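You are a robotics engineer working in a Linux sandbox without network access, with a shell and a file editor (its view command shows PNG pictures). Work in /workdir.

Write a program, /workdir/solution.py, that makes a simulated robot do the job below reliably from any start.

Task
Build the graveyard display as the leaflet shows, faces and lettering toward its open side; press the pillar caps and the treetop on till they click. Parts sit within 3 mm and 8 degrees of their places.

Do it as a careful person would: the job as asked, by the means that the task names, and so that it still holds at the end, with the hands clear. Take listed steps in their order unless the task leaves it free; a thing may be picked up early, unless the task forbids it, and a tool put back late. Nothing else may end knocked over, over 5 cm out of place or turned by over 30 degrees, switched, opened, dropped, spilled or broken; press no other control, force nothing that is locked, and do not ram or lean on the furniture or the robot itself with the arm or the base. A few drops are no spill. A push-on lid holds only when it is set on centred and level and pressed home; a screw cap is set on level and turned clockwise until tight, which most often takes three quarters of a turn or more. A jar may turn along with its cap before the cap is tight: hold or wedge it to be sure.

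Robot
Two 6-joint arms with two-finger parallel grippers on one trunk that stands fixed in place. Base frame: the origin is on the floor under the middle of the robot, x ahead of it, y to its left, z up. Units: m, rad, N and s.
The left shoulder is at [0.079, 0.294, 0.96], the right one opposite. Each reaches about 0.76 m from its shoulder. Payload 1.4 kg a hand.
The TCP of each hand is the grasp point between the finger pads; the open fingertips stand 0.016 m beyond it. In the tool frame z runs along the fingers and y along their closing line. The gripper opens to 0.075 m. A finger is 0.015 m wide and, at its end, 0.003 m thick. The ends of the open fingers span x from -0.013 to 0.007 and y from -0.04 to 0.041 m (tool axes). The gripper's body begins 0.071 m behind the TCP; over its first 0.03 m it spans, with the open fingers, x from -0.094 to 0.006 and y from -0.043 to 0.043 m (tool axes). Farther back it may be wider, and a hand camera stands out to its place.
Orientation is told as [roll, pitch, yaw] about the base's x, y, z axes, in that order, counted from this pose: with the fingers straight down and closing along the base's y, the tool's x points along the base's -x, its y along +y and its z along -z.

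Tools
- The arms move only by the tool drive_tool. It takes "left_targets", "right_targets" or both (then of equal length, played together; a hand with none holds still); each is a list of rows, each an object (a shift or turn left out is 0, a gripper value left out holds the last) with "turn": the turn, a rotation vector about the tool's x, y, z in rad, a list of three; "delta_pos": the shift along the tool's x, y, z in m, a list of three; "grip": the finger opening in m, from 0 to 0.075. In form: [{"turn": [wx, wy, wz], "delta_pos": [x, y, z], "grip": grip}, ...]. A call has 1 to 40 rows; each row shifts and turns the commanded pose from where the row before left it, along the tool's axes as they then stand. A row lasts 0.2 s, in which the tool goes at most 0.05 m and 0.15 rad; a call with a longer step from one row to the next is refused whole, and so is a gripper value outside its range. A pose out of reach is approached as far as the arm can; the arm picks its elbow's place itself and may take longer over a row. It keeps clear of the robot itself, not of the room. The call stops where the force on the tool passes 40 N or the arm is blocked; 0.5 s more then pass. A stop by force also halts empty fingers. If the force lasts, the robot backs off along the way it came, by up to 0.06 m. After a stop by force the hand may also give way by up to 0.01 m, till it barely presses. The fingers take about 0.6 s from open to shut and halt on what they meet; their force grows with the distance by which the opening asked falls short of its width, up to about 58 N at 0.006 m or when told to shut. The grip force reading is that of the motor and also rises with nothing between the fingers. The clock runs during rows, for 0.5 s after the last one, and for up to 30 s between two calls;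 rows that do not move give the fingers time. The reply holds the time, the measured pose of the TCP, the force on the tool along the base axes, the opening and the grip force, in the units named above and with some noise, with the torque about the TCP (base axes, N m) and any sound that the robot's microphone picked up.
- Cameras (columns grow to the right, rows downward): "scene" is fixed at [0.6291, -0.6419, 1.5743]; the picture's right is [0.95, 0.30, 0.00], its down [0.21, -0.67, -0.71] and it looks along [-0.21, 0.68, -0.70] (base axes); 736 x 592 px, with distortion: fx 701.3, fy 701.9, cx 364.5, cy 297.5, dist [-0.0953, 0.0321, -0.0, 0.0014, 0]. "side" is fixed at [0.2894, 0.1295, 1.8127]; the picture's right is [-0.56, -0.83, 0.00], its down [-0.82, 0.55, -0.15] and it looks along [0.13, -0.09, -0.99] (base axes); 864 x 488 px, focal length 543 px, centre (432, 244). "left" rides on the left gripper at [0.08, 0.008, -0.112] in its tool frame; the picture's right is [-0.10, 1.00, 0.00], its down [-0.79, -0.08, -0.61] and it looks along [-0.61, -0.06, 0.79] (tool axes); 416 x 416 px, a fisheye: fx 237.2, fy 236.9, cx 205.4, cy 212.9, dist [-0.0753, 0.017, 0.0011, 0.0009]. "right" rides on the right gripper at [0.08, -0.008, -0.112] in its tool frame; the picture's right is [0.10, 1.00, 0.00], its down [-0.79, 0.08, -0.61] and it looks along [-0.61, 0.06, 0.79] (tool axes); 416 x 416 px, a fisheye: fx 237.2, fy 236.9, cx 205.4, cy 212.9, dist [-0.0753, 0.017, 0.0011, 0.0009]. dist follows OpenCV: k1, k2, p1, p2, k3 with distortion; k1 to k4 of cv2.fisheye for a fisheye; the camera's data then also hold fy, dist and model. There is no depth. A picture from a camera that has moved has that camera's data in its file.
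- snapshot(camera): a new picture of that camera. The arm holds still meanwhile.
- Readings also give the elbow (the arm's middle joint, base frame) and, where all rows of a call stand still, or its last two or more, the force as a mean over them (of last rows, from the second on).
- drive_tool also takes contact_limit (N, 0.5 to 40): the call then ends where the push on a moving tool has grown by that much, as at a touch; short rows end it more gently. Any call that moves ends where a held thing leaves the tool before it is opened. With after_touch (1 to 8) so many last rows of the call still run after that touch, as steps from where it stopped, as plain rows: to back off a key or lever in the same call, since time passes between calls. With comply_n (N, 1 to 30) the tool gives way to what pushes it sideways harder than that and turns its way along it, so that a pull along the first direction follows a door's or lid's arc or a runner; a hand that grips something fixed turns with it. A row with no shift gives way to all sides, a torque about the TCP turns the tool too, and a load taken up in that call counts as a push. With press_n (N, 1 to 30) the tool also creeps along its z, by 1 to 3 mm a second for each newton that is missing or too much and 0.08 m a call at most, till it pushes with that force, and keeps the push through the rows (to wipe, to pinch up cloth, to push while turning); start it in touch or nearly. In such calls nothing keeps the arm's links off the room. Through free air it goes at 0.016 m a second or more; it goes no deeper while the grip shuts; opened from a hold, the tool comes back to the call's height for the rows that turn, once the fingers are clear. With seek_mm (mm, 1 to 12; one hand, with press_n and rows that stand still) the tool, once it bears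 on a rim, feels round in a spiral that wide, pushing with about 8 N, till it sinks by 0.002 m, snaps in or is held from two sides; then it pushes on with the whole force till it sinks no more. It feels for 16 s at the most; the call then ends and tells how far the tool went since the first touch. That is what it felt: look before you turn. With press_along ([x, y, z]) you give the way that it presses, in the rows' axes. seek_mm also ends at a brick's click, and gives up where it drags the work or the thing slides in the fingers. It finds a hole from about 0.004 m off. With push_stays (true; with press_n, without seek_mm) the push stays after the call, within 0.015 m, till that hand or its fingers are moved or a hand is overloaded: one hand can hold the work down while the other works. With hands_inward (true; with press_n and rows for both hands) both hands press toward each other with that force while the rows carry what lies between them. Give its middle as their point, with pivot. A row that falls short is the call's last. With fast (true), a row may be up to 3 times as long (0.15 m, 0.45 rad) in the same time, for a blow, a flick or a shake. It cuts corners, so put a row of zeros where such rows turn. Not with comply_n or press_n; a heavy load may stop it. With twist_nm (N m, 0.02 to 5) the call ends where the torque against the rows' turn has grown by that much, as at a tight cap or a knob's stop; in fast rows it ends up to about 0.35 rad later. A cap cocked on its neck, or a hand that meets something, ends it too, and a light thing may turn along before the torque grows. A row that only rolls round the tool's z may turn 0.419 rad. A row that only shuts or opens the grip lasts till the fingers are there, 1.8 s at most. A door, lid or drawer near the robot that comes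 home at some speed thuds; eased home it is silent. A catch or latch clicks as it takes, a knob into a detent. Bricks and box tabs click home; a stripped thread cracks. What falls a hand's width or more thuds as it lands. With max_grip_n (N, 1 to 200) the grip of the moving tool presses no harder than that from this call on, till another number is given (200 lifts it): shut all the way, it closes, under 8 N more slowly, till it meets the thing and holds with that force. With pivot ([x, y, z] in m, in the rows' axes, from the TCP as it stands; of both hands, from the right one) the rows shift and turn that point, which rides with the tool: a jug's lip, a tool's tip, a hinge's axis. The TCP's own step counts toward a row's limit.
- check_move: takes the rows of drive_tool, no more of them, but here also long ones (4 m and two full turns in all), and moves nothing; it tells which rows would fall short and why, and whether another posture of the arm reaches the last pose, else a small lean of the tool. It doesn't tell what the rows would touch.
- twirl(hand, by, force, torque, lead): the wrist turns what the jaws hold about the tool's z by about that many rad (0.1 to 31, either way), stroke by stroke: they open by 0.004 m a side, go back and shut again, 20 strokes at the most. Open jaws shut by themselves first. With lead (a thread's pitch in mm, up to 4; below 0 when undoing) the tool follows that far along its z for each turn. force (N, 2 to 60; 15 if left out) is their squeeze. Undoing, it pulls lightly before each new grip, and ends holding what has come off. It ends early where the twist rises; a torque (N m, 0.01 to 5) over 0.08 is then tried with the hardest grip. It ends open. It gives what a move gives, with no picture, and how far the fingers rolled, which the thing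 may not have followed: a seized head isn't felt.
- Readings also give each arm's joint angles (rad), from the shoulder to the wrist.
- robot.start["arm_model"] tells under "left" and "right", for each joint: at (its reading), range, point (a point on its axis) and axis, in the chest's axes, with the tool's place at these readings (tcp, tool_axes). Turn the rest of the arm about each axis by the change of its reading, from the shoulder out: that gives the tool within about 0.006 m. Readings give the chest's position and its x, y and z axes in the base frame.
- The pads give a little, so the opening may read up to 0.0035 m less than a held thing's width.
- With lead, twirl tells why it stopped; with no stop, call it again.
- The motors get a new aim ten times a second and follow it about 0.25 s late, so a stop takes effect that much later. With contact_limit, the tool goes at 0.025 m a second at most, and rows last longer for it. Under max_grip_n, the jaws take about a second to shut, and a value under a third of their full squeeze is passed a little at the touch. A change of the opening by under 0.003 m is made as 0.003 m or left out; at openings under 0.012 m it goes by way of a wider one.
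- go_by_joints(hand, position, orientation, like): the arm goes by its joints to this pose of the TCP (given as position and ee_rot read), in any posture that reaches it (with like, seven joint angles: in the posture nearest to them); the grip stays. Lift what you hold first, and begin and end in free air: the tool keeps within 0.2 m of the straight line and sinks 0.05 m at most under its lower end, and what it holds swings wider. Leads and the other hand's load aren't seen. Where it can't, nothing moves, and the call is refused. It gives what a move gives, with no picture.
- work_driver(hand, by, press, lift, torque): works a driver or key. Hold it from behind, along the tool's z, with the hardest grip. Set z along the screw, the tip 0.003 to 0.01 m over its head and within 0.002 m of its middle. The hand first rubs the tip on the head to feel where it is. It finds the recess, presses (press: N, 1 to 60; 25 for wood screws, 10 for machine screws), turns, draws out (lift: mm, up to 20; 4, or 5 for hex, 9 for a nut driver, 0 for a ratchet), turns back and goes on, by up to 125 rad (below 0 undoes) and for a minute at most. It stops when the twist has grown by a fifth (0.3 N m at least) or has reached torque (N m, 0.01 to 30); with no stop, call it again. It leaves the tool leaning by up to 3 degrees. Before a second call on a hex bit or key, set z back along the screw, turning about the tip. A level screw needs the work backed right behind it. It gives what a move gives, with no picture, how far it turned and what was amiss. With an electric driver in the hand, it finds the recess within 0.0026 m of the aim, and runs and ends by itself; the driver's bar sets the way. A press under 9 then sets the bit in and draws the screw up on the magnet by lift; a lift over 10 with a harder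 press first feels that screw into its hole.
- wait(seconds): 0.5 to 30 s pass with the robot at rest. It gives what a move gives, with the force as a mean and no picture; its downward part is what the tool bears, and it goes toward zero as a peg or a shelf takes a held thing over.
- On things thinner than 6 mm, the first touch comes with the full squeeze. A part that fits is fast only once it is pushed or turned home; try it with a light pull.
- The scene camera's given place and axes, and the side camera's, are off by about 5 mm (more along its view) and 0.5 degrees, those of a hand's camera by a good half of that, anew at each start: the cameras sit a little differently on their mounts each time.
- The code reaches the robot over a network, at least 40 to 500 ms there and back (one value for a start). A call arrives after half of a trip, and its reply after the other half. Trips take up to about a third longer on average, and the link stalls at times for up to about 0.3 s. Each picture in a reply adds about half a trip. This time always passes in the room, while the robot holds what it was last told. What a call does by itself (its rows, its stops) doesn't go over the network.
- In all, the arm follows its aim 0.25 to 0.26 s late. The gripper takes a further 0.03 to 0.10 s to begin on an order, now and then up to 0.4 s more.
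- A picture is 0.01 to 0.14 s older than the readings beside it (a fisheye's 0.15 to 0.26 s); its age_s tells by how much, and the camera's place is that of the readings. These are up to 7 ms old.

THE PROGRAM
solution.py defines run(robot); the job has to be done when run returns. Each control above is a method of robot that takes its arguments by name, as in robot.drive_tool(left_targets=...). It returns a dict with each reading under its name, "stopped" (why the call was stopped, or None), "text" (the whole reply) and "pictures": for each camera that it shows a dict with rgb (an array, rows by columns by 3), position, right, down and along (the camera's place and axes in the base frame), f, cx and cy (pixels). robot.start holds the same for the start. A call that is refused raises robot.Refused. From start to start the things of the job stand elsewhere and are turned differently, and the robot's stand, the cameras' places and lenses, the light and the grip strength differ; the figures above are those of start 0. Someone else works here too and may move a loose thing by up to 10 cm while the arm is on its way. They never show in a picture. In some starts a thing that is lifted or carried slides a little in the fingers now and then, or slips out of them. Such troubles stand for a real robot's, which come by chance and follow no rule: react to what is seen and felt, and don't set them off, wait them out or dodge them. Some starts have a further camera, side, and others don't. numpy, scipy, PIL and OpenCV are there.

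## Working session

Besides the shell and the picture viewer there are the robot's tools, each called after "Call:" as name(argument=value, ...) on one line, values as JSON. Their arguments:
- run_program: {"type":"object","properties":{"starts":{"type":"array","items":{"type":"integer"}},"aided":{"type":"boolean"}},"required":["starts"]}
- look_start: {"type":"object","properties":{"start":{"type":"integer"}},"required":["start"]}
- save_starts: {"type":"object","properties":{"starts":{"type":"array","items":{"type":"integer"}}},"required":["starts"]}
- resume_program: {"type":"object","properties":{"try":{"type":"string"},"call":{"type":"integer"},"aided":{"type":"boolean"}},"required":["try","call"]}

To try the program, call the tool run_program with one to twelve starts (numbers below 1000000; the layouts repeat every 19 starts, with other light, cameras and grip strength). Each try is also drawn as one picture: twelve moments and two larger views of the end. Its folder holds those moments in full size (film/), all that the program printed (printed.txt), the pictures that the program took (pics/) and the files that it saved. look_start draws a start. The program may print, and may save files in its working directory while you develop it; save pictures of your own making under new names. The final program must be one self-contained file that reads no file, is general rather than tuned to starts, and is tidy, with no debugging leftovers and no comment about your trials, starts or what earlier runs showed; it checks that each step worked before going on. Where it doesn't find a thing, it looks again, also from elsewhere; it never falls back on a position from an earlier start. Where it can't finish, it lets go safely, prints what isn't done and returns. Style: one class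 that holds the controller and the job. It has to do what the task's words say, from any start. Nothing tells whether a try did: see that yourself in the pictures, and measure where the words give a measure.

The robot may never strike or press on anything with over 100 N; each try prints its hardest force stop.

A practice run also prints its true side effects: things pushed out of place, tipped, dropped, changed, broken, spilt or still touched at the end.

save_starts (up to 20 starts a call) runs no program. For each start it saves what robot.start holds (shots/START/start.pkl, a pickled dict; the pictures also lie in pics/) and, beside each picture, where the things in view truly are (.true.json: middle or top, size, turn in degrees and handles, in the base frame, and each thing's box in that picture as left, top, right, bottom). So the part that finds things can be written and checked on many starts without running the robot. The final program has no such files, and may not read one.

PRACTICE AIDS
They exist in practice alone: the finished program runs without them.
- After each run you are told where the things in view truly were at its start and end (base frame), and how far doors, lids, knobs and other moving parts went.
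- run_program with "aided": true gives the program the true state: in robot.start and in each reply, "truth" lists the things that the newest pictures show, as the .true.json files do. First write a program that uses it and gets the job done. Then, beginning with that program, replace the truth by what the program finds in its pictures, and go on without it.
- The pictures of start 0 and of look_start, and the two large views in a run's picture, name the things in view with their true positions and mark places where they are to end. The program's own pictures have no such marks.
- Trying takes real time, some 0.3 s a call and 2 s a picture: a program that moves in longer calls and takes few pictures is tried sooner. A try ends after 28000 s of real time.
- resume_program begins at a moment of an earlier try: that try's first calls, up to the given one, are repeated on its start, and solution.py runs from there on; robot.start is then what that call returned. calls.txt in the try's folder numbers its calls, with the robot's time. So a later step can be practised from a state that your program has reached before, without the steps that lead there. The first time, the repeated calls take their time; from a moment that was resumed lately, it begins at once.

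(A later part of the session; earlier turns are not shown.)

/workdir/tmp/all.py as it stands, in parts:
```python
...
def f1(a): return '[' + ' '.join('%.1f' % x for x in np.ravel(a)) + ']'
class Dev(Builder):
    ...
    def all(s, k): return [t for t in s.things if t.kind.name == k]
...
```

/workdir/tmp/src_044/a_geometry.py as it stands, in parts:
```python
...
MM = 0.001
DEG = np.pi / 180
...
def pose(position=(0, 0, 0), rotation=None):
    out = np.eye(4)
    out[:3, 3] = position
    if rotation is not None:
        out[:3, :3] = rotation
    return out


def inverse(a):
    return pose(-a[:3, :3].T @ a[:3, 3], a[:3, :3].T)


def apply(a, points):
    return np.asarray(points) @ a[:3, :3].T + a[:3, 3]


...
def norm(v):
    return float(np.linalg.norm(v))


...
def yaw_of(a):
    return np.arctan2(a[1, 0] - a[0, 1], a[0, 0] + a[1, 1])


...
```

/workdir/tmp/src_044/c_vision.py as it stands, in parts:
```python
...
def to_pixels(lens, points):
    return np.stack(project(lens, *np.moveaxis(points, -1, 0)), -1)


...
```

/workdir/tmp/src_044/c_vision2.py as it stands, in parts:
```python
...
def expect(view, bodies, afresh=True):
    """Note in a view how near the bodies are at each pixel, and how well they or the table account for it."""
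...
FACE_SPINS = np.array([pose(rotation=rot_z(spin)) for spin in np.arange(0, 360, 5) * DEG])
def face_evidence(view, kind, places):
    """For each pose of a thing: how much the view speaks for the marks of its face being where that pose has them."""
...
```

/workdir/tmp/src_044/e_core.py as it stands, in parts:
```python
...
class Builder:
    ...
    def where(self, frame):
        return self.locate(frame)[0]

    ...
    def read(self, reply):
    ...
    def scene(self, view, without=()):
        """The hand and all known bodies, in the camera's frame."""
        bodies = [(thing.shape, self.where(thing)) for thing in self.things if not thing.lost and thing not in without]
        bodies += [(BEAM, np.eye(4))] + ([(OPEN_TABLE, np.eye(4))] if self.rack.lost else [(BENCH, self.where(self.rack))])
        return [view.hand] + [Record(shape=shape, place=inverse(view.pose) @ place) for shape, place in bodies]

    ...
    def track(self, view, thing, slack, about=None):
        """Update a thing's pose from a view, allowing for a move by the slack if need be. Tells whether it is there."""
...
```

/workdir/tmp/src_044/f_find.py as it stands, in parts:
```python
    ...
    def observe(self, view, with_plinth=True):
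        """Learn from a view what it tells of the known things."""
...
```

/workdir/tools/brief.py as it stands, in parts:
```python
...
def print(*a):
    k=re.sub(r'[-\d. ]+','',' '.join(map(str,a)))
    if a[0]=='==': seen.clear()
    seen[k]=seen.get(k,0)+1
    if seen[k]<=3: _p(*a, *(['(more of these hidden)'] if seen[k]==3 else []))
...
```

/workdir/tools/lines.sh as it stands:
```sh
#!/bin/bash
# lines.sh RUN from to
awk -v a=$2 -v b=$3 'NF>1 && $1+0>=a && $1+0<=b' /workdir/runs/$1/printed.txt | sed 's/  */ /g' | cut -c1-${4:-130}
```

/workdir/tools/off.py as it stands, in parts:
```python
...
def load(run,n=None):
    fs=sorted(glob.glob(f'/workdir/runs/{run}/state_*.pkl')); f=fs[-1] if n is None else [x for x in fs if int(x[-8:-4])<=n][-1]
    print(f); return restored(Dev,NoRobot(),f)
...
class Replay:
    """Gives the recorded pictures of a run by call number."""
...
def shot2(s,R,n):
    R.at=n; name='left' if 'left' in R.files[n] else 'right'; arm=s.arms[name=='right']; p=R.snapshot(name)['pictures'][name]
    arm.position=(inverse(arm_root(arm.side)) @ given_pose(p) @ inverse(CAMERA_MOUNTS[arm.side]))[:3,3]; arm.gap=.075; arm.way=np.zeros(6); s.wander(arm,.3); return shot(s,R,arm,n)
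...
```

```bash
cd /workdir; tools/lines.sh 044_start4 560 596 170 | uniq; cat tools/pic.py
```

```text
563 plinth q0.25 s3.3 b0.46 
563 cap q0.04 s1.0 b0.68 
563 PLACED front left cap [0.1 -0.0 0.1 -0.6 -0.4 0.1] True
563 PLAN t1137 cpu88 front right cap [366.0 257.9] left cost 1.5 to front right cap tilts 0 0 w23 z7 lean False
565 cap q0.03 s0.9 b0.93 
567 landed [0.1 -0.6 0.2 0.1 0.2 -0.3] [-0.5 0.3 0.7]
568 grip 21.4 of 23.4, 59.3 N
570 cap q0.24 s2.8 b1.00 held [-0.3 -0.0 16.9]
572 cap q0.12 s1.5 b1.00 held [-1.7 0.1 16.5]
572 plinth q0.20 s1.8 b0.39 
572 pillar q0.09 s1.6 b0.62 err[0.6 1.7 0.2]
574 hover [-0.6 -0.8 6.7] aside [0.0 0.0] F -0.17
575 cap q0.10 s0.9 b1.00 held [-1.6 -0.1 16.4]
575 plinth q0.20 s1.7 b0.39 
575 pillar q0.09 s1.4 b0.65 err[0.4 1.5 0.2]
577 hover [-0.6 0.7 1.2] aside [0.0 0.0] F -0.5
578 try [0.1 0.5 -5.5] aside [0.0 0.0] F 2.3
579 press 6 [-0.1 0.4 -0.4] [0.5 -0.6 5.5] None 0
580 press 10 [-0.4 0.5 -1.0] [0.6 -0.6 10.0] None 0
581 ! None ['heard: snap']
581 press 14 [-0.9 0.4 -2.0] [1.2 -1.2 13.8] None 1
585 plinth q0.18 s2.4 b0.45 
585 cap q0.04 s1.4 b0.83 
585 PLACED front right cap [0.2 0.2 0.1 0.1 -0.3 -0.0] True
585 PLAN t1181 cpu97 treetop [627.1 -122.5] right cost 11.9 to [393.9 -19.0] tilts 35 35 w17 z6 lean True
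588 treetop q0.28 s1.6 b0.77 
590 landed [-0.5 -0.6 -1.5 0.2 -0.1 -0.1] [-2.9 -0.9 0.2]
591 grip 16.6 of 17.0, 9.4 N
592 pull 5.00 16.60 [14.1 4.9 13.6 1.2 -3.4 0.3]
595 treetop q0.47 s3.9 b1.00 held [3.3 -0.0 9.4]
595 TROUBLE no way to move the treetop
596 TROUBLE no way to move the treetop
import sys,glob,cv2,numpy as np
sys.path.insert(0,'/workdir/tools'); from tile import tile
# pic.py RUN call... : the pictures taken at these calls (snapshot calls), cropped
d='/workdir/runs/'+sys.argv[1]; snaps=[int(l.split()[0]) for l in open(d+'/calls.txt') if 'snapshot' in l]
fs=[f for f in sorted(glob.glob(d+'/pics/*.png'),key=lambda f:int(f.split('/')[-1].split('_')[0]) if f.split('/')[-1][0].isdigit() else 0) if '/000_' not in f and '_end' not in f]
full='full' in sys.argv; snaps=snaps[-len(fs):]; ims=[]; names=[]
for n in [int(x) for x in sys.argv[2:] if x!='full']:
    k=int(np.argmin(np.abs(np.array(snaps)-n))); im=cv2.imread(fs[k])[::-1,::-1]
    im=im if full else cv2.resize(im[120:340,100:320],None,fx=1.5,fy=1.5,interpolation=cv2.INTER_CUBIC)
    ims.append((255*(im/255.)**.7).astype('uint8')); names.append(str(snaps[k]))
print(len(fs),len(snaps)); cv2.imwrite('/workdir/tmp/a.png',tile(ims,4 if not full else 3,names))
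```

```bash
cd /workdir; for s in 0 10 12 14 15 16; do echo "== $s"; awk '/PLAN.* treetop.*to treetop/{p=1} p' runs/044_start$s/printed.txt | grep -E "PLAN|fork|landed|press|treetop|TROUBLE|try|down" | grep -v opinion | cut -c1-120 | sed 's/  */ /g' | awk '/PLACED treetop/{n++} n>=1' | head -24; done
```

```text
== 0
552 PLACED treetop [0.2 0.4 2.5 -0.0 -1.4 -60.2] True
552 fork left 0.59
554 treetop q0.20 s1.0 b0.81 
556 landed [0.2 0.6 -0.0 -0.0 0.0 0.2] [-2.2 0.1 0.5]
557 press 6 [-2.0 2.1 -1.9] [-1.9 1.0 4.3] None 0
558 press 10 [-3.1 1.9 -3.1] [-1.9 1.2 8.9] None 0
559 press 14 [-2.6 1.5 -5.0] [-0.9 0.3 12.8] None 1
562 treetop q0.22 s1.4 b0.79 
562 PLACED treetop [-0.7 0.6 0.1 0.7 -1.4 -57.3] True
571 PLACED treetop [-0.4 0.4 0.1 0.4 -2.7 -56.3] True 4 4
== 10
761 PLACED treetop [-0.2 0.8 1.8 1.1 -1.0 74.0] True
761 fork left 0.57
764 treetop q0.36 s1.5 b0.88 
766 landed [-0.7 -0.6 0.7 -0.1 0.3 -0.0] [-0.3 0.0 0.7]
767 press 6 [-3.0 -0.9 -1.9] [-1.3 0.1 4.6] None 0
768 press 10 [-2.7 1.9 -3.3] [-1.8 0.4 9.8] None 0
769 press 14 [-3.2 2.4 -4.5] [-2.3 0.7 13.7] None 0
770 press 18 [-4.3 3.0 -6.2] [-1.9 0.4 18.2] None 1
773 treetop q0.41 s2.7 b0.84 
773 PLACED treetop [0.3 -0.6 -0.1 0.5 0.1 66.2] True
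782 PLACED treetop [0.3 0.4 0.3 1.1 -0.6 65.8] True 4 4
== 12
637 PLACED treetop [0.2 1.1 3.1 1.1 -1.7 -74.9] True
637 fork left 0.35
639 treetop q0.19 s1.3 b0.72 
641 landed [-0.6 0.1 -0.2 0.1 -0.1 0.1] [-1.3 0.0 0.7]
642 press 6 [-3.1 1.2 -2.6] [0.0 -0.3 6.3] None 0
643 press 10 [-3.3 1.4 -3.4] [-1.2 0.7 8.7] None 0
644 press 14 [-3.1 1.0 -4.5] [-1.5 0.4 13.5] None 0
645 press 18 [-3.0 0.9 -6.6] [-1.8 0.7 17.6] None 1
648 treetop q0.18 s2.1 b0.81 
648 PLACED treetop [-0.1 0.3 0.0 -0.2 -1.9 -69.0] True
658 PLACED treetop [0.1 0.3 0.4 0.3 -2.6 -69.1] True 4 4
== 14
623 PLACED treetop [-0.2 1.0 2.2 0.2 -1.2 14.0] True
623 fork left 1.43
626 treetop q0.19 s2.0 b0.65 
628 landed [-0.0 0.6 2.1 -0.0 -0.1 0.0] [-0.7 0.4 0.2]
630 landed [2.0 0.0 1.7 -0.4 -0.5 -0.0] [-0.9 0.0 0.5]
632 landed [-0.7 0.4 0.5 -0.3 -0.3 -0.1] [-2.0 2.3 1.0]
633 press 6 [-1.8 0.4 -1.2] [-1.0 0.2 4.4] None 0
634 press 10 [-1.7 0.7 -2.2] [-0.6 -0.4 8.5] None 0
635 press 14 [-1.4 0.1 -3.4] [-0.1 -0.5 13.9] None 0
636 press 18 [-2.0 -0.6 -5.2] [0.5 -1.4 18.6] None 1
639 treetop q0.23 s3.6 b0.58 
639 PLACED treetop [0.2 0.9 0.1 0.9 -1.9 4.6] True
648 PLACED treetop [0.3 0.8 0.1 0.8 -1.9 1.7] True 4 4
== 15
572 PLACED treetop [-1.1 0.1 2.8 0.2 -2.0 -63.0] True
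572 fork right 0.41
574 treetop q0.24 s0.9 b0.50 
576 landed [1.8 1.4 -0.6 -0.0 -0.3 0.1] [-0.4 -1.1 0.1]
579 landed [-1.2 0.1 0.2 -0.2 -0.3 -0.1] [-1.7 -0.9 0.2]
580 press 6 [-3.7 -2.8 -3.6] [0.1 0.1 3.5] None 0
581 press 10 [-3.0 -2.3 -5.7] [-1.9 -1.4 8.6] None 0
582 press 14 [-3.0 -1.9 -6.6] [-0.8 -0.8 15.2] None 1
585 treetop q0.20 s1.7 b0.50 
585 PLACED treetop [-0.2 -0.3 0.0 -0.4 -0.9 -68.2] True
594 PLACED treetop [0.1 -0.5 0.0 -0.5 -3.3 -68.1] True 4 4
== 16
623 PLACED treetop [0.2 1.0 2.8 0.2 -1.5 -76.3] True
623 fork left 0.35
625 treetop q0.20 s1.0 b0.86 
627 landed [0.1 1.0 1.5 0.3 0.0 0.2] [-0.1 0.2 0.3]
628 press 6 [-1.4 1.9 -3.3] [1.4 -0.1 5.7] None 0
629 press 10 [-2.4 1.6 -3.8] [-0.2 0.2 9.1] None 0
630 press 14 [-3.3 1.3 -4.7] [-0.6 0.9 13.2] None 0
631 press 18 [-3.9 1.2 -6.1] [-1.1 0.6 15.8] None 1
634 treetop q0.23 s1.5 b0.86 
634 PLACED treetop [-0.7 -0.1 0.0 -0.9 -1.4 -73.0] True
643 PLACED treetop [-0.6 -0.1 0.1 -0.5 -1.9 -73.0] True 4 4
```

```bash
cd /workdir; python tools/pic.py 044_start3 576 579 581 602 605 618 620 623
```

```text
176 176
```

View /workdir/tmp/a.png

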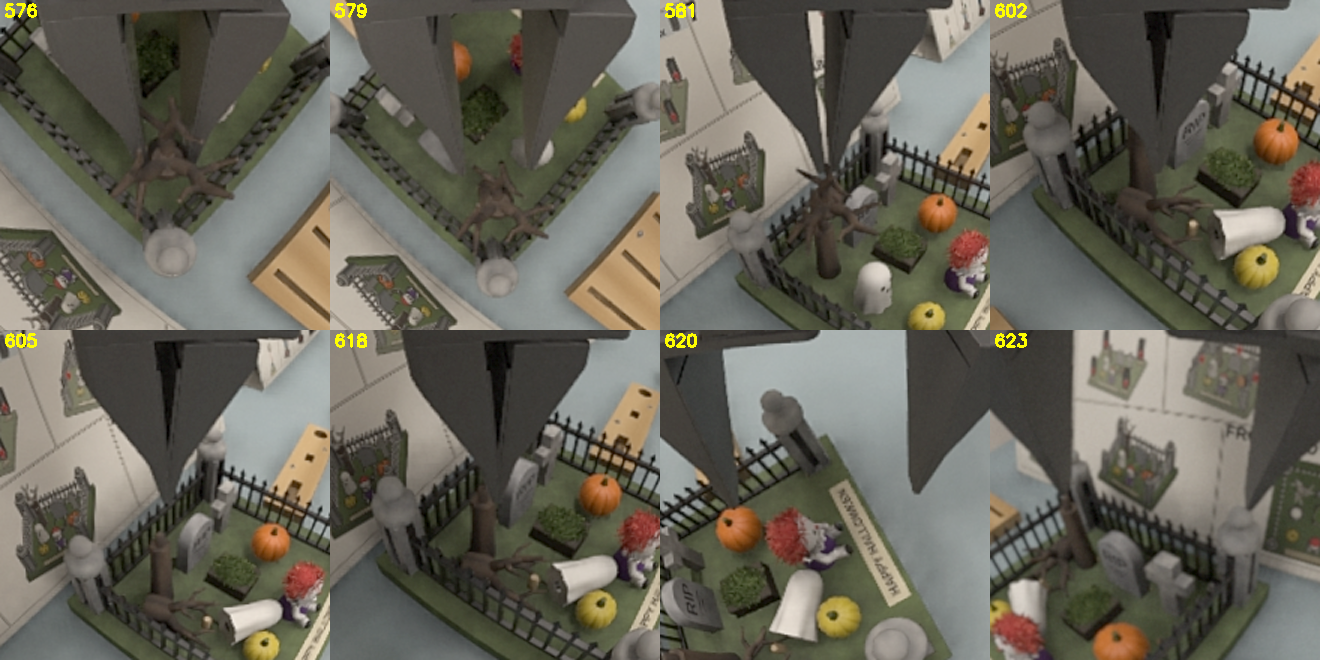

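```bash
cd /workdir; cat tools/brief.py | head -40; python tools/brief.py 044 0 | cut -c1-260
```

```text
import sys,re,glob
# usage: brief.py RUNPREFIX [level]
lev=int(sys.argv[2]) if len(sys.argv)>2 else 1
_p=print; seen={}
def print(*a):
    k=re.sub(r'[-\d. ]+','',' '.join(map(str,a)))
    if a[0]=='==': seen.clear()
    seen[k]=seen.get(k,0)+1
    if seen[k]<=3: _p(*a, *(['(more of these hidden)'] if seen[k]==3 else []))
for d in sorted(glob.glob(f'/workdir/runs/{sys.argv[1]}*')):
    n=0; print('==',d.split('/')[-1]); tb=False; late=False; plans=0; plan=None
    for l in open(d+'/printed.txt'):
        l=re.sub(' +',' ',l.rstrip()); w=l.split()
        if l.startswith('Traceback'): tb=True
        if tb and w and 'END' not in l: print(l[:150]); continue
        if len(w)<2: continue
        if w[1]=='try': n+=1
        elif w[1]=='PLAN':
            n=0; late=True; plans+=1; plan=re.sub(r'cpu\d+ ','',l)[:115]
            if lev: print(plan); plan=None
        elif w[1]=='PLACED':
            if lev and (w[-1] in('True','False')) or 'False' in w: print('  ',n,l[:120])
        elif w[1] in('TROUBLE','!','END','GAP') or w[0] in('Not','The') or (w[1]=='FOUND' and late and lev) or (lev and w[1] in('DRAG','FACED','handle','fork')):
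            if w[1]=='!' and 'snap' in l: continue
            if plan and w[1] in('TROUBLE','!'): print(plan); plan=None
            print('  ',l[:150], f'plans {plans}' if w[1]=='END' else '')
== 044_start0
   The graveyard display is built. 
   572 END t 1158.4 cpu 88 real 1206 mem 250 plans 22
== 044_start10
   23 GAP trunk [652.5 -197.0 744.0] -580/672 
   23 GAP fence [611.7 255.2 744.0] -128/179 
   136 GAP pillar [523.6 314.7 740.0] -935/1165 
474 PLAN t1134 front left pillar [549.7 256.6] left cost 0.6 to front left pillar tilts 10 10 w18 z37 lean False
   476 TROUBLE the pillar is not where it was 
   The graveyard display is built. 
   783 END t 1862.3 cpu 117 real 1786 mem 251 plans 30
== 044_start12
123 PLAN t298 headstone [504.9 -259.1] right cost 11.2 to [339.1 -76.4] tilts 11 2 w30 z34 lean True
   125 TROUBLE there is no room for the hand 
301 PLAN t668 front right pillar [599.4 349.9] left cost 1.3 to front right pillar tilts 40 40 w18 z49 lean False
   378 TROUBLE the pillar does not go in 
   The graveyard display is built. 
   659 END t 1363.7 cpu 117 real 1448 mem 248 plans 26
== 044_start14
   229 GAP cap [469.9 209.7 740.0] -894/1001 
582 PLAN t1211 treetop [516.0 -128.6] right cost 5.5 to treetop tilts 12 73 w17 z4 lean False
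   592 TROUBLE the plinth is not where it was 
596 PLAN t1260 treetop [280.0 -450.1] right cost 2.3 to treetop tilts 15 73 w17 z4 lean False
   596 TROUBLE no clear route 
   The graveyard display is built. 
   649 END t 1410.6 cpu 115 real 1484 mem 247 plans 28
== 044_start15
   The graveyard display is built. 
   595 END t 1357.3 cpu 97 real 1389 mem 250 plans 23
== 044_start16
562 PLAN t1084 front right cap [415.2 250.8] left cost 1.2 to front right cap tilts 0 0 w23 z7 lean False
   568 ! stopped in row 6 (left hand): the held thing left the tool; the commanded pose is now the measured one ['stopped in row 6 (left hand): the held  
   568 TROUBLE the cap has slipped out of the fingers 
   The graveyard display is built. 
   644 END t 1275.6 cpu 108 real 1382 mem 251 plans 25
== 044_start3
527 PLAN t1138 front right cap [581.9 331.7] left cost 2.2 to front right cap tilts 10 10 w23 z7 lean False
   534 TROUBLE no clear route 
552 PLAN t1190 treetop [323.7 98.2] left cost 6.3 to treetop tilts 51 34 w17 z6 lean False
   583 ! stopped in row 8 (left hand): the held thing left the tool; the commanded pose is now the measured one ['stopped in row 8 (left hand): the held  
   599 ! stopped in row 5 (left hand): the arm was blocked (hand on something outside); the commanded pose is now the measured one ['stopped in row 5 (le 
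   2 602 PLACED treetop [-0.3 1.0 1.6 -1.3 0.2 43.6] False
   602 TROUBLE the treetop is not on yet 
   605 GAP ghost [490.2 81.1 756.0] -475/710 
   615 ! stopped in row 5 (left hand): the arm was blocked (hand on something outside); the commanded pose is now the measured one ['stopped in row 5 (le 
   2 618 PLACED treetop [0.6 0.7 2.9 0.5 2.8 45.0] False
   618 TROUBLE the treetop is not on yet 
   2 627 PLACED left fence [1.0 0.1 -1.5 -0.4 -8.5 -1.2] False 4 4
634 PLAN t1387 aside fence [494.2 109.5] left cost 2.4 to slot 1 tilts 13 10 w4 z39 lean False
   651 ! None ['heard: thud, thud'] 
   696 TROUBLE the fence does not go in 
697 PLAN t1512 aside fence [445.7 257.5] left cost 0.7 to slot 1 tilts 26 26 w4 z45 lean False
   739 TROUBLE the fence is not held as it should be 
740 PLAN t1585 aside fence [447.0 258.5] left cost 3.0 to slot 1 tilts 37 38 w4 z55 lean False (more of these hidden)
   742 TROUBLE there is no room for the hand 
   743 TROUBLE no way to move the fence 
   743 TROUBLE no way to move the fence 
   743 TROUBLE no way to move the fence  (more of these hidden)
   Not done: ghost, left fence, treetop. 
   747 END t 1603.4 cpu 133 real 1665 mem 248 plans 27
== 044_start4
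284 PLAN t625 trunk [550.8 -101.5] left cost 1.5 to trunk tilts 40 40 w14 z54 lean False
   286 TROUBLE there is no room for the hand 
585 PLAN t1181 treetop [627.1 -122.5] right cost 11.9 to [393.9 -19.0] tilts 35 35 w17 z6 lean True
   595 TROUBLE no way to move the treetop 
   596 TROUBLE no way to move the treetop 
   596 TROUBLE no way to move the treetop  (more of these hidden)
   Not done: treetop. 
   602 END t 1237.3 cpu 105 real 1252 mem 249 plans 25
```

```bash
cd /workdir; tools/lines.sh 044_start12 301 385 110 | grep -v hover | head -70; grep -c landed runs/044_start*/printed.txt; grep -h " try " runs/044_start*/printed.txt | wc -l;  grep -h " PLAN " runs/044_start*/printed.txt | wc -l
```

```text
301 plinth q0.14 s1.2 b0.59 
301 pillar q0.12 s1.5 b0.57 err[0.4 0.4 0.1]
301 PLACED front left pillar [-0.1 -0.2 -0.0 -0.4 -0.3 -2.0] True
301 PLAN t668 cpu64 front right pillar [599.4 349.9] left cost 1.3 to front right pillar tilts 40 40 w18 z49 l
303 pillar q0.05 s0.6 b0.59 err[4.3 -1.2 0.1]
305 landed [-1.0 -0.4 0.7 0.1 0.5 0.1] [-1.9 -0.2 -0.5]
306 grip 17.2 of 18.0, 49.7 N
308 pillar q0.11 s1.5 b1.00 err[3.6 -0.6 0.4] held [30.4 0.0 49.4]
310 pillar q0.26 s5.3 b1.00 err[-1.0 -0.9 0.5] held [30.1 -0.4 49.6]
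310 plinth q0.23 s2.0 b0.40 
313 pillar q0.27 s2.4 b1.00 err[-0.9 0.5 1.6] held [34.4 0.4 45.6]
313 plinth q0.26 s1.4 b0.33 
316 try [-0.3 -1.8 -0.2] aside [0.0 0.0] F 5.3
320 try [-1.2 -2.1 -0.6] aside [0.0 -0.2] F 5.3
324 try [-1.7 -1.4 -0.9] aside [0.2 1.0] F 4.7
328 try [-1.5 -2.0 -0.5] aside [0.2 -0.8] F 5.1
332 try [-1.1 0.5 -0.8] aside [0.2 1.0] F 6.1
336 pillar q0.35 s2.8 b1.00 err[-1.4 -1.7 0.9] held [34.2 0.5 46.3]
336 plinth q0.25 s1.7 b0.29 
339 try [-1.7 -2.6 -0.8] aside [0.0 -0.8] F 4.4
343 try [5.0 -5.6 0.9] aside [0.5 -0.8] F 4.2
347 try [-1.4 -2.1 -1.0] aside [0.2 -0.8] F 5.0
351 try [-1.0 -0.7 -1.0] aside [0.5 -0.5] F 6.3
355 try [5.5 -2.8 0.9] aside [0.8 0.5] F 4.8
359 pillar q0.34 s3.9 b1.00 err[-1.4 -1.6 1.1] held [34.6 0.6 45.9]
359 plinth q0.26 s1.5 b0.31 
362 try [-0.3 -1.8 -0.6] aside [0.2 -1.0] F 5.0
366 try [-0.5 -0.9 -0.7] aside [0.5 -0.2] F 5.3
373 try [4.0 -5.1 1.3] aside [0.8 -1.0] F 4.5
377 try [8.2 -1.8 1.3] aside [1.0 1.2] F 5.3
378 TROUBLE the pillar does not go in
379 PLAN t802 cpu68 aside pillar [372.2 54.2] left cost 0.7 to [329.2 -36.0] tilts 51 51 w18 z49 lean False
381 pillar q0.29 s3.5 b1.00 err[-3.7 -2.1 1.7] held [35.1 0.8 45.2]
385 pillar q0.31 s2.8 b0.52 err[-2.4 5.6 0.1]
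385 PLAN t810 cpu68 front right pillar [329.9 -42.3] left cost 0.6 to front right pillar tilts 10 10 w18 z37 l
runs/044_start0/printed.txt:26
runs/044_start10/printed.txt:35
runs/044_start12/printed.txt:34
runs/044_start14/printed.txt:34
runs/044_start15/printed.txt:31
runs/044_start16/printed.txt:31
runs/044_start3/printed.txt:39
runs/044_start4/printed.txt:31
231
206
```

```bash
cd /workdir; grep -E "PLAN|DRAG|TROUBLE|FOUND" runs/044_start10/printed.txt | awk '$1>36' | cut -c1-135; grep -h -A12 "lean True" runs/044_start{10,14,15,0}/printed.txt | grep -E "PLAN.*True|pull|held" | cut -c1-120 | head -70
```

```text
53 DRAG [-162.5 4.7 0.0] 131.84 5.97 ['cap', 'cap']
53 PLAN t176 cpu27 aside cap [434.9 -25.6] right cost 0.8 to [430.7 -122.8] tilts 0 0 w23 z7 lean False
67 DRAG [-162.5 4.6 0.0] 131.86 5.27 ['cap']
67 PLAN t209 cpu29 aside cap [434.0 59.2] right cost 1.0 to [429.9 -162.5] tilts 0 0 w23 z7 lean False
82 DRAG [-162.5 4.6 0.0] 131.89 4.58 []
92 PLAN t270 cpu31 yellow pumpkin [517.8 -97.7] right cost 2.8 to yellow pumpkin tilts 0 0 w23 z8 lean False
113 PLAN t318 cpu33 orange pumpkin [513.7 -201.3] right cost 1.2 to orange pumpkin tilts 0 0 w30 z11 lean False
133 PLAN t356 cpu35 mound [439.4 236.8] left cost 3.3 to mound tilts 0 0 w32 z19 lean False
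160 FOUND pillar [510.8 334.5 749.0] up [1.0 0.0 0.0] yaw -75 [2650.9 5011.3 4417.3] err[9.6 0.9 0.0]
160 PLAN t429 cpu38 cross [639.0 -156.6] right cost 1.3 to cross tilts 30 30 w28 z42 lean False
241 PLAN t588 cpu42 headstone [409.3 180.6] left cost 1.2 to headstone tilts 20 20 w10 z42 lean False
266 PLAN t645 cpu44 doll [700.8 -110.3] right cost 2.1 to doll tilts 50 50 w22 z16 lean False
320 PLAN t776 cpu50 aside ghost [515.7 -148.5] right cost 0.7 to [510.1 -144.9] tilts 0 0 w22 z12 lean False
342 PLAN t842 cpu53 aside ghost [510.7 -146.8] right cost 0.7 to [510.3 -144.7] tilts 10 10 w22 z20 lean False
364 PLAN t893 cpu56 aside ghost [511.7 -144.6] right cost 0.7 to [510.2 -144.6] tilts 20 20 w22 z20 lean False
379 PLAN t922 cpu58 ghost [511.3 -144.9] right cost 1.1 to ghost tilts 30 30 w22 z20 lean False
399 PLAN t962 cpu60 trunk [637.8 -210.6] right cost 1.4 to trunk tilts 30 30 w14 z54 lean False
428 PLAN t1039 cpu68 back left pillar [460.3 180.6] left cost 0.9 to back left pillar tilts 20 20 w18 z49 lean False
448 PLAN t1081 cpu70 back right pillar [520.8 155.3] left cost 1.8 to back right pillar tilts 30 30 w18 z49 lean False
474 PLAN t1134 cpu73 front left pillar [549.7 256.6] left cost 0.6 to front left pillar tilts 10 10 w18 z37 lean False
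476 TROUBLE the pillar is not where it was
484 FOUND pillar [552.7 244.3 749.0] up [1.0 0.0 0.0] yaw -63 [3664.6 4994.5 4383.6] err[7.6 -2.5 0.0]
484 PLAN t1164 cpu75 front left pillar [510.8 334.5] left cost 2.1 to front left pillar tilts 30 60 w18 z49 lean False
505 PLAN t1210 cpu77 front right pillar [552.7 244.3] left cost 4.3 to [439.7 197.3] tilts 30 60 w18 z37 lean False
523 PLAN t1257 cpu78 front right pillar [440.1 197.2] left cost 0.8 to front right pillar tilts 20 20 w18 z37 lean False
547 PLAN t1306 cpu80 back fence [607.9 242.5] left cost 3.8 to back fence tilts 33 30 w4 z39 lean True
574 PLAN t1362 cpu83 left fence [646.0 241.3] left cost 3.4 to left fence tilts 22 10 w4 z39 lean True
603 PLAN t1427 cpu85 right fence [684.1 240.3] left cost 4.6 to right fence tilts 32 20 w4 z39 lean True
613 PLAN t1451 cpu86 right fence [694.1 235.5] left cost 2.3 to right fence tilts 30 16 w4 z40 lean False
628 PLAN t1482 cpu88 back left cap [433.9 298.6] left cost 3.7 to back left cap tilts 20 20 w23 z7 lean False
652 PLAN t1532 cpu90 back right cap [430.3 -122.4] right cost 4.2 to back right cap tilts 20 20 w23 z7 lean False
676 PLAN t1587 cpu93 front left cap [502.5 254.4] left cost 1.3 to front left cap tilts 0 0 w23 z7 lean False
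701 PLAN t1643 cpu94 front right cap [430.0 -162.8] right cost 1.4 to front right cap tilts 0 0 w23 z7 lean False
727 PLAN t1702 cpu101 treetop [454.0 -192.2] right cost 8.9 to [418.0 -161.4] tilts 4 4 w17 z6 lean False
740 PLAN t1734 cpu102 treetop [416.7 -163.4] right cost 5.2 to treetop tilts 11 73 w17 z4 lean False
547 PLAN t1306 cpu80 back fence [607.9 242.5] left cost 3.8 to back fence tilts 33 30 w4 z39 lean True
555   pull 5.00 4.00 [-0.1 -1.3 3.1 -0.6 0.0 -0.1]
556   pull 6.50 3.80 [8.4 -6.6 27.0 -3.4 -2.9 -0.8]
559   fence q0.85 s1.6 b1.00 err[6.0 -5.6 0.6] held [-20.7 0.0 42.8]
561   fence q0.51 s1.8 b1.00 err[0.7 -4.4 -3.1] held [-21.7 -1.1 44.2]
574 PLAN t1362 cpu83 left fence [646.0 241.3] left cost 3.4 to left fence tilts 22 10 w4 z39 lean True
581   pull 5.00 5.30 [0.8 -0.0 1.3 -0.0 -0.2 0.1]
582   pull 6.50 5.30 [1.1 -0.1 2.2 0.0 -0.3 0.1]
583   pull 8.00 5.00 [0.9 0.2 5.2 0.1 -0.2 0.1]
584   pull 9.50 3.60 [40.1 -3.4 59.5 -0.5 -10.9 -0.3]
587   fence q0.45 s0.5 b1.00 err[7.2 -3.1 -1.3] held [6.2 -0.0 48.4]
589   fence q0.35 s0.9 b1.00 err[3.3 -0.8 -1.9] held [5.3 -0.1 48.7]
603 PLAN t1427 cpu85 right fence [684.1 240.3] left cost 4.6 to right fence tilts 32 20 w4 z39 lean True
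609   pull 5.00 6.10 [0.6 -0.3 1.8 -0.1 -0.2 -0.0]
610   pull 6.50 3.60 [29.2 -3.1 47.2 -0.7 -8.6 -0.5]
613   fence q0.43 s1.8 b1.00 err[7.5 -3.1 -0.5] held [14.2 -0.0 51.7]
615   fence q0.30 s3.7 b1.00 err[-0.6 -0.1 -4.1] held [10.1 -0.1 54.3]
391 PLAN t843 cpu61 back fence [617.2 257.9] left cost 3.4 to back fence tilts 33 30 w4 z39 lean True
398   pull 5.00 3.80 [0.1 0.2 1.6 0.0 -0.1 -0.0]
399   pull 6.50 3.60 [0.5 -0.0 7.1 -0.1 -0.0 0.0]
400   pull 8.00 3.60 [20.3 -3.0 36.5 -1.0 -5.4 -0.4]
403   fence q0.29 s1.5 b1.00 err[0.9 0.9 -0.0] held [20.2 -0.0 45.6]
405   fence q0.27 s1.1 b1.00 err[0.7 -1.7 -1.6] held [17.6 -0.4 47.8]
418 PLAN t897 cpu63 left fence [655.3 258.1] left cost 3.4 to left fence tilts 22 10 w4 z39 lean True
427   pull 5.00 4.90 [-1.2 0.9 2.5 0.2 0.2 0.1]
428   pull 6.50 5.10 [0.3 0.8 8.5 0.2 -0.0 0.0]
429   pull 8.00 3.60 [28.8 -1.5 46.0 -0.3 -8.1 -0.2]
432   fence q0.46 s1.7 b1.00 err[1.2 4.2 1.9] held [6.9 0.0 51.1]
434   fence q0.27 s1.6 b1.00 err[1.3 0.6 -0.6] held [3.0 -0.2 53.6]
448 PLAN t952 cpu65 right fence [693.4 258.1] left cost 4.9 to right fence tilts 32 20 w4 z39 lean True
454   pull 5.00 6.10 [1.3 0.3 2.1 -0.0 -0.3 0.1]
455   pull 6.50 3.40 [32.5 -0.6 51.0 -0.1 -9.3 -0.5]
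458   fence q0.42 s2.5 b1.00 err[3.2 3.9 -0.2] held [14.1 -0.0 50.9]
460   fence q0.28 s1.9 b1.00 err[1.5 0.9 -2.7] held [10.2 0.1 53.2]
78 PLAN t211 cpu24 yellow pumpkin [695.7 -195.8] right cost 6.5 to yellow pumpkin tilts 41 41 w23 z8 lean True
85   pull 5.00 21.60 [18.7 2.5 22.3 0.9 -4.8 0.1]
88   yellow pumpkin q0.61 s1.5 b1.00 err[3.2 2.7 0.3] held [6.9 0.0 19.5]
90   yellow pumpkin q0.77 s3.9 b1.00 err[-0.3 1.0 1.4] held [6.4 -0.3 19.2]
93   yellow pumpkin q0.54 s1.0 b1.00 err[-0.5 0.4 1.1] held [5.2 -0.2 19.5]
358 PLAN t827 cpu58 back fence [603.3 168.3] left cost 2.2 to back fence tilts 31 30 w4 z39 lean True
367   pull 5.00 3.70 [0.4 -0.7 2.3 -0.3 -0.1 -0.1]
368   pull 6.50 3.70 [13.4 -3.6 21.0 -1.1 -3.5 -0.1]
371   fence q0.31 s1.3 b1.00 err[-3.3 2.3 0.5] held [17.9 0.0 43.2]
373   fence q0.33 s1.2 b1.00 err[-1.3 -3.1 -0.8] held [16.0 -0.3 44.6]
386 PLAN t884 cpu61 left fence [641.5 168.9] left cost 3.7 to left fence tilts 42 40 w4 z39 lean True
392   pull 5.00 3.90 [0.0 -0.3 0.9 -0.2 0.1 0.2]
393   pull 6.50 3.90 [0.2 -1.4 4.1 -0.5 0.2 0.1]
394   pull 8.00 3.70 [20.4 -7.4 38.1 -2.8 -5.9 -0.8]
397   fence q0.24 s0.8 b1.00 err[-2.2 1.9 -0.8] held [23.3 0.0 36.8]
399   fence q0.30 s0.6 b1.00 err[3.4 1.1 -2.5] held [22.0 -0.0 38.4]
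413 PLAN t939 cpu63 right fence [679.7 169.5] left cost 4.3 to right fence tilts 32 20 w4 z39 lean True
419   pull 5.00 6.00 [0.3 -0.2 2.0 -0.1 -0.2 -0.0]
420   pull 6.50 3.50 [30.1 -5.9 43.3 -1.6 -8.7 -0.4]
423   fence q0.43 s1.7 b1.00 err[-3.7 3.7 3.7] held [13.0 0.0 49.8]
425   fence q0.27 s2.4 b1.00 err[0.0 -0.7 2.3] held [8.7 -0.1 52.8]
428   fence q0.27 s1.5 b1.00 err[0.3 -0.1 1.4] held [9.5 -0.1 52.5]
377 PLAN t777 cpu60 left fence [601.1 253.9] left cost 1.9 to left fence tilts 13 10 w4 z39 lean True
386   pull 5.00 3.20 [0.6 -0.2 3.9 -0.0 0.0 0.1]
387   pull 6.50 3.20 [11.2 -1.2 20.9 -0.3 -3.0 0.3]
390   fence q0.42 s1.5 b1.00 err[4.1 -2.0 0.3] held [6.7 0.0 51.1]
392   fence q0.38 s0.9 b1.00 err[2.0 -0.6 -0.6] held [6.3 -0.8 51.1]
406 PLAN t827 cpu62 right fence [639.3 253.3] left cost 3.6 to right fence tilts 28 20 w4 z39 lean True
415   pull 5.00 4.80 [-0.9 -0.5 1.2 -0.2 0.3 0.1]
416   pull 6.50 4.50 [-1.1 -0.7 5.6 -0.2 0.5 0.1]
417   pull 8.00 3.50 [31.6 -3.2 48.2 -0.8 -8.5 -0.3]
420   fence q0.44 s0.9 b1.00 err[2.6 -1.5 1.3] held [16.1 0.0 46.6]
422   fence q0.35 s0.9 b1.00 err[-0.7 0.1 -1.2] held [14.3 -0.2 47.4]
```

```bash
cd /workdir; ls runs/044_start10 | grep -v state_; ls runs/044_start10/film; ls runs/044_start10/pics | head -5;  ls runs/044_start10/pics | tail -5; tail -3 runs/044_start10/calls.txt | cut -c1-200; tools/lines.sh 044_start10 285 382 110 | grep -E "signs|PLAN|FACED|ghost"
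```

```text
calls.txt
film
film.png
lenses.pkl
moves.pkl
pics
printed.txt
solution.py
00_0s.png
01_57s.png
02_100s.png
03_189s.png
04_300s.png
05_424s.png
06_645s.png
07_848s.png
08_1046s.png
09_1289s.png
10_1510s.png
11_1863s.png
000_left.json
000_left.png
000_right.json
000_right.png
000_scene.json
840_left.png
843_right.json
843_right.png
845_right.json
845_right.png
781 1854.1 s drive_tool
782 1854.6 s snapshot
783 1862.3 s drive_tool
312 ghost q0.04 s0.7 b0.87 err[-5.6 -1.5 -0.5]
312 signs ghost 60 -0.06 -0.27
314 ghost q0.06 s1.6 b0.94 err[-4.8 -2.1 -0.5]
314 signs ghost 0 -0.11 -0.62
317 ghost q0.03 s1.5 b0.89 err[-5.0 -2.0 -0.5]
317 signs ghost 0 -0.11 -0.62
320 ghost q0.10 s0.6 b0.88 err[-7.0 -0.9 -0.5]
320 signs ghost 5 -0.21 -0.91
320 PLAN t776 cpu50 aside ghost [515.7 -148.5] right cost 0.7 to [510.1 -144.9] tilts 0 0 w22 z12 lean False
322 ghost q0.04 s1.3 b0.92 err[-6.9 -1.0 -0.5]
327 ghost q0.12 s1.7 b1.00 err[-7.6 -1.3 1.2] held [-1.0 -0.0 22.8]
330 ghost q0.15 s1.2 b1.00 err[-5.9 -0.5 1.1] held [-0.2 0.0 23.0]
334 ghost q0.05 s1.5 b0.88 err[-6.1 -0.1 -0.5]
336 ghost q0.10 s2.2 b0.87 err[-7.0 -1.4 -0.5]
336 signs ghost 0 -0.39 -0.91
338 ghost q0.05 s0.5 b0.89 err[-5.3 -1.7 -0.5]
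338 signs ghost 0 -0.26 -1.04
340 ghost q0.03 s0.5 b0.94 err[-5.3 -1.8 -0.5]
340 signs ghost 0 -0.26 -1.04
342 ghost q0.06 s0.6 b0.89 err[-5.3 -1.8 -0.5]
342 signs ghost 0 -0.26 -1.30
342 PLAN t842 cpu53 aside ghost [510.7 -146.8] right cost 0.7 to [510.3 -144.7] tilts 10 10 w22 z20 lean False
344 ghost q0.05 s1.1 b0.92 err[-5.2 -1.8 -0.5]
349 ghost q0.15 s1.8 b1.00 err[-6.5 -1.7 1.5] held [1.8 -0.0 23.6]
351 ghost q0.15 s1.5 b1.00 err[-6.0 -1.7 -0.4] held [2.7 -0.1 23.8]
355 ghost q0.06 s0.6 b0.92 err[-6.5 -2.3 -0.5]
357 ghost q0.04 s0.6 b0.91 err[-4.5 -1.8 -0.5]
357 signs ghost 0 -0.21 -1.30
359 ghost q0.06 s0.9 b0.87 err[-4.1 -1.9 -0.5]
359 signs ghost 0 0.07 -1.35
361 ghost q0.05 s0.3 b0.87 err[-4.2 -1.8 -0.5]
361 signs ghost 0 0.06 -1.51
364 ghost q0.03 s0.8 b0.96 err[-4.2 -1.7 -0.5]
364 signs ghost 0 0.06 -1.51
364 PLAN t893 cpu56 aside ghost [511.7 -144.6] right cost 0.7 to [510.2 -144.6] tilts 20 20 w22 z20 lean False
366 ghost q0.04 s0.7 b0.91 err[-4.3 -1.7 -0.5]
371 ghost q0.17 s2.3 b1.00 err[-4.7 -1.1 1.8] held [7.3 -0.0 22.5]
373 ghost q0.21 s2.3 b1.00 err[-5.7 -1.6 -0.5] held [8.6 0.1 22.6]
377 ghost q0.06 s0.9 b0.89 err[-6.1 -1.6 -0.5]
379 ghost q0.04 s0.6 b0.85 err[-4.1 -1.6 -0.5]
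379 signs ghost 0 0.56 -1.51
379 ghost q0.04 s0.3 b0.86 err[-4.4 -1.9 -0.5]
379 FACED ghost -90.59
379 PLAN t922 cpu58 ghost [511.3 -144.9] right cost 1.1 to ghost tilts 30 30 w22 z20 lean False
381 ghost q0.05 s0.5 b0.89 err[-4.5 -2.0 -0.5]
```

```bash
cd /workdir; python tools/pic.py 044_start10 312 334 336 338 340 342 357 359 361 364 377 379 full; grep -n "def face_evidence" -A32 src/c_vision2.py
```

```text
200 200
159:def face_evidence(view, kind, places):
160-    """For each pose of a thing: how much the view speaks for the marks of its face being where that pose has them."""
161-    evidence = np.zeros(len(places))
162-    seen = np.moveaxis((inverse(view.pose) @ places)[:, :3], 1, 0)
163-    for marks, plain, normal, contrast in kind.face:
164-        points = seen[..., :3] @ (np.r_[marks, plain].T * MM) + seen[..., 3:]
165-        pixels, distances, clear = glimpse(view, points)
166-        light = view.traits[pixels, 0].astype(float)
167-        darker = np.median(light[:, len(marks):], 1) - light[:, :len(marks)].mean(1)
168-        facing = -np.sum(points[..., 0] * (seen[..., :3] @ normal), 0) / distances[:, 0]
169-        weight = clear.all(1) * np.clip(2 * facing - 0.4, 0, 1) * np.minimum(0.22 / distances[:, 0], 1) ** 2
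170-        evidence += weight * np.clip(darker / contrast - 0.5, -0.5, 1) / len(kind.face)
171-    return evidence
172-
173-
```

View /workdir/tmp/a.png

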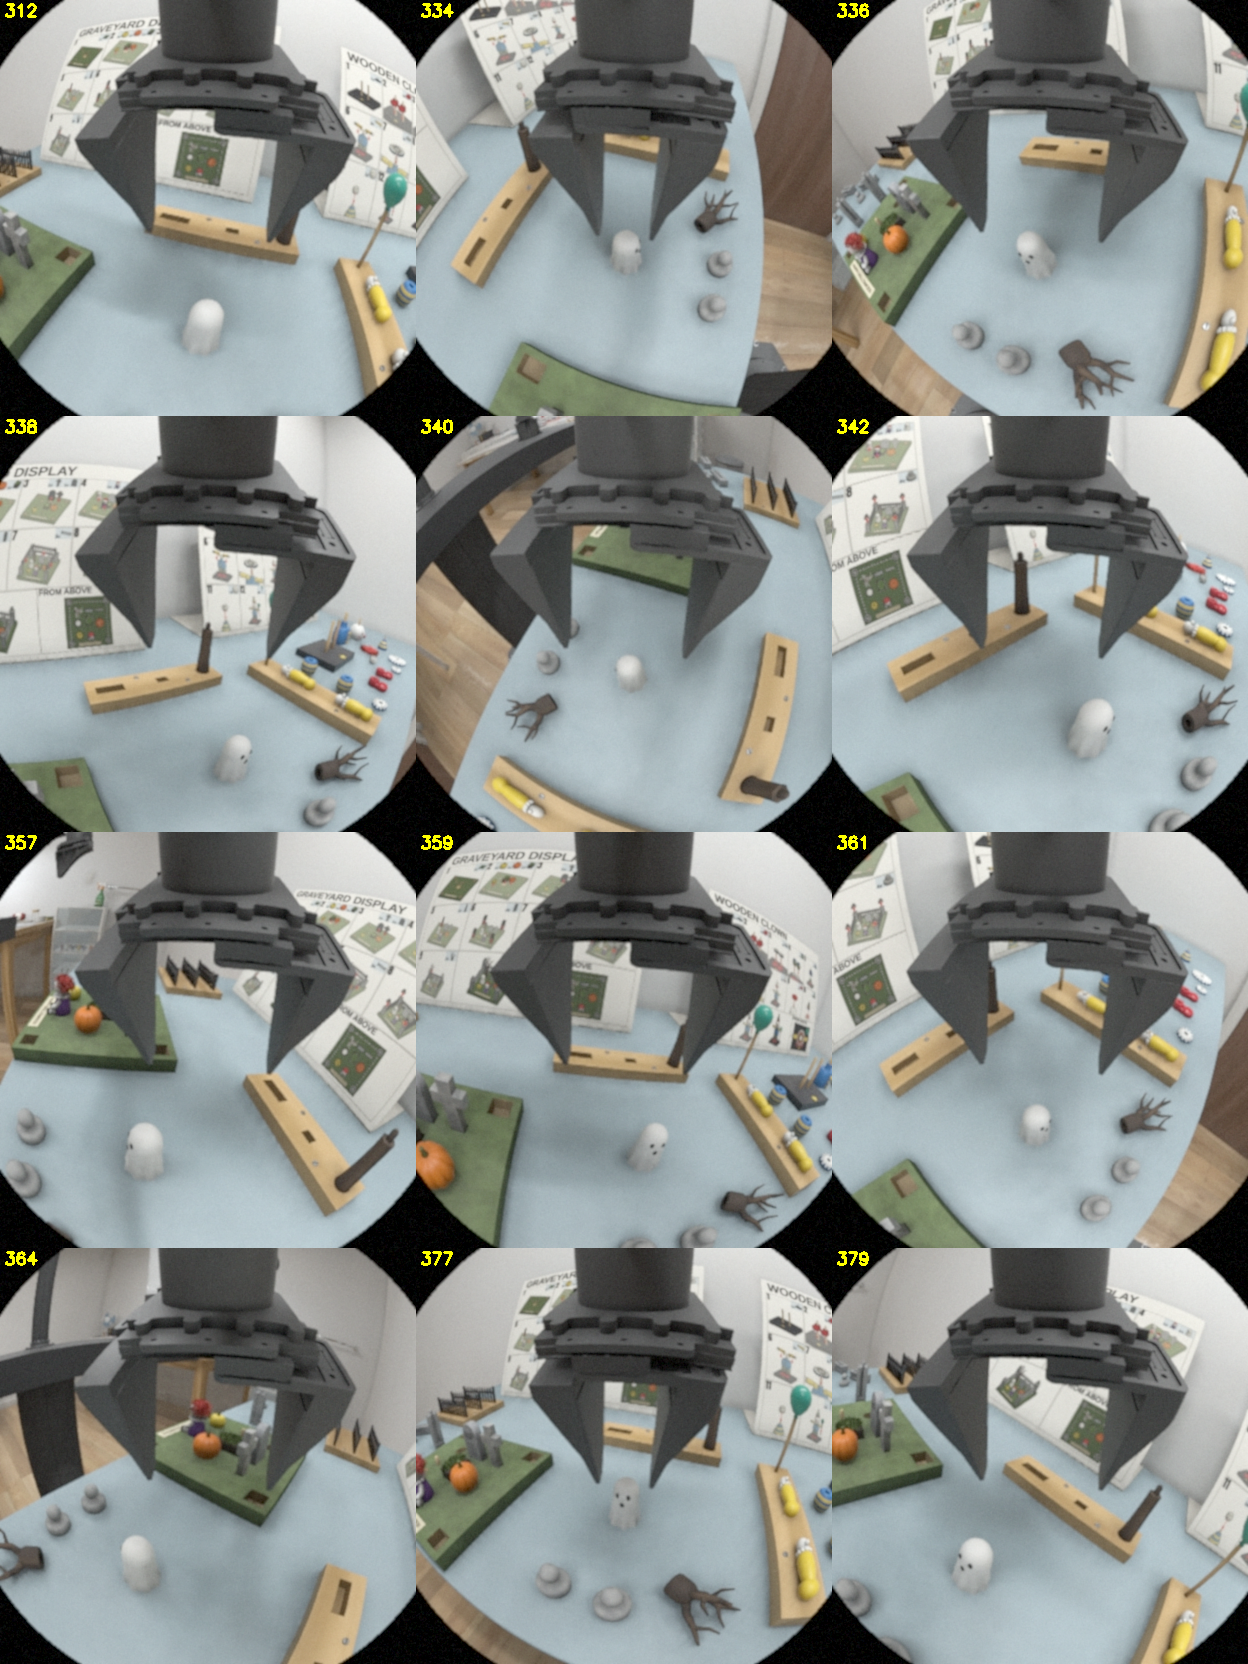

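```bash
cd /workdir; cat > tmp/t122.py <<'E'
exec(open('/workdir/tools/off.py').read())
run='044_start10'; R=Replay(run); ims=[]
for n0,pics in ((334,(336,338,342)),(355,(359,)),(377,(379,))):
    s=load(run,n0); s.pics=False; t=s.all('ghost')[0]
    for n in pics:
        v=shot2(s,R,n); s.observe(v); s.track(v,t,(6,6,.3,.5,.5,10)); expect(v,s.scene(v))
        e=face_evidence(v,t.kind,s.where(t)@FACE_SPINS); print(n,'yaw %.0f'%(yaw_of(s.where(t))/DEG),f1(np.roll(e,6)[:13]*10), 'dist',norm(v.pose[:3,3]-s.where(t)[:3,3]))
        P=inverse(v.pose)@s.where(t); c=to_pixels(v.lens,apply(P,[(0,0,.025)]))[0].astype(int); im=cv2.resize(v.image[c[1]-25:c[1]+25,c[0]-25:c[0]+25],None,fx=6,fy=6,interpolation=cv2.INTER_NEAREST).astype(np.uint8)[...,::-1].copy()
        for marks,plain,normal,contrast in t.kind.face:
            for pts,col in((marks,(0,0,255)),(plain,(0,255,0))):
                for p in to_pixels(v.lens,apply(P,np.array(pts)*MM)): cv2.circle(im,tuple(((p-c+25.5)*6).astype(int).tolist()),2,col,-1)
        ims.append(im[::-1,::-1])
cv2.imwrite('/workdir/tmp/a.png',np.hstack(ims))
E
python tmp/t122.py | grep -v "^/work"; grep -n "def glimpse" -A14 src/c_vision2.py; grep -n "def traits_of" -A14 src/c_vision2.py
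```

```text
336   plinth q0.20 s3.5 b0.68 
336   stand q0.14 s4.0 b0.75 
336   ghost q0.12 s2.5 b0.84 
336 yaw -87 [-0.8 -1.1 -1.4 -1.5 -1.6 -1.8 -2.0 -2.1 -2.7 -2.8 -3.6 -4.1 -4.3] dist 0.18770828511555293
338   plinth q0.07 s3.7 b0.93 
338   stand q0.12 s3.0 b0.68 
338   ghost q0.05 s0.4 b0.89 
338 yaw -87 [-4.4 -4.1 -3.8 -3.4 -1.4 2.1 1.3 -0.1 -1.2 -1.4 -1.1 -0.8 0.0] dist 0.19348949471331958
342   stand q0.15 s2.9 b0.75 
342   ghost q0.08 s1.0 b0.87 
342 yaw -87 [-2.5 -2.4 -2.0 -1.4 -0.6 -0.3 0.0 0.0 0.0 0.0 0.0 0.0 0.0] dist 0.15269657504021772
359   plinth q0.10 s2.3 b0.67 
359   stand q0.16 s2.5 b0.60 
359   ghost q0.09 s1.4 b0.82 
359 yaw -91 [-5.0 -5.0 -4.8 -1.1 4.3 4.8 1.3 -2.8 -3.1 -3.1 -2.7 -2.3 -1.8] dist 0.19040835461947697
379   plinth q0.16 s3.4 b0.68 
379   stand q0.12 s1.7 b0.61 
379   ghost q0.05 s0.7 b0.86 
379 yaw -90 [-1.4 -1.7 -2.0 -2.1 -0.3 2.6 5.0 1.4 -2.4 -4.0 -4.2 -4.3 -4.4] dist 0.1608481242345519
70:def glimpse(view, points):
71-    """The pixel numbers of points (x, y and z tables in the camera's frame), their distances, and which are in sight."""
72-    columns, rows = project(view.lens, *points)
73-    distances = np.sqrt(points[0] ** 2 + points[1] ** 2 + points[2] ** 2)
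74-    inside = (columns > 0) & (columns < view.lens.width - 1) & (rows > 0) & (rows < view.lens.height - 1)
75-    pixels = np.where(inside, (rows + 0.5).astype(np.int32) * view.lens.width + (columns + 0.5).astype(np.int32), 0)
76-    return pixels, distances, inside & ((distances - 5 * MM) * view.nearness[pixels] < 1)
77-
78-
79-def support(views, dots, places):
80-    """For each pose of a shape: how many pixels it accounts for better than the known scene does, less those
81-    that it accounts for worse; how many it covers; and how many of these have its paint."""
82-    if len(places) * len(dots.paints) > 2e5:
83-        return np.hstack([support(views, dots, half) for half in np.array_split(places, 2)])
84-    totals = np.zeros((3, len(places)))
31:def traits_of(image, table):
32-    """For each pixel: its tone less that of the table nearby, how much it looks like part of a thin dark mark,
33-    and how far an edge may have smeared its hue."""
34-    tones = tones_of(image) - table
35-    light = np.ascontiguousarray(tones[..., 0])
36-    dip = np.clip((cv2.morphologyEx(light, cv2.MORPH_BLACKHAT, np.ones((9, 9))) - 0.1) / 0.25, 0, 1)
37-    edge = blurred(cv2.morphologyEx(light, cv2.MORPH_GRADIENT, np.ones((3, 3))), 1.0)
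38-    bare = ((np.hypot(tones[..., 1], tones[..., 2]) < 0.03) & (edge < 0.15) & (light > -1)).astype(np.float32)
39-    tones[..., 0] -= smoothed(light * bare, 14) / (smoothed(bare, 14) + 0.02)
40-    return np.dstack([tones, dip, 0.2 * np.maximum(edge - 0.08, 0)]).reshape(-1, 5).astype(np.float16)
41-
42-
43-def likeness(traits, paints, rise=1.0):
44-    """How well pixels agree with paints on faces that look upward by rise: from 0 to 1."""
45-    traits = traits.astype(np.float32)
```

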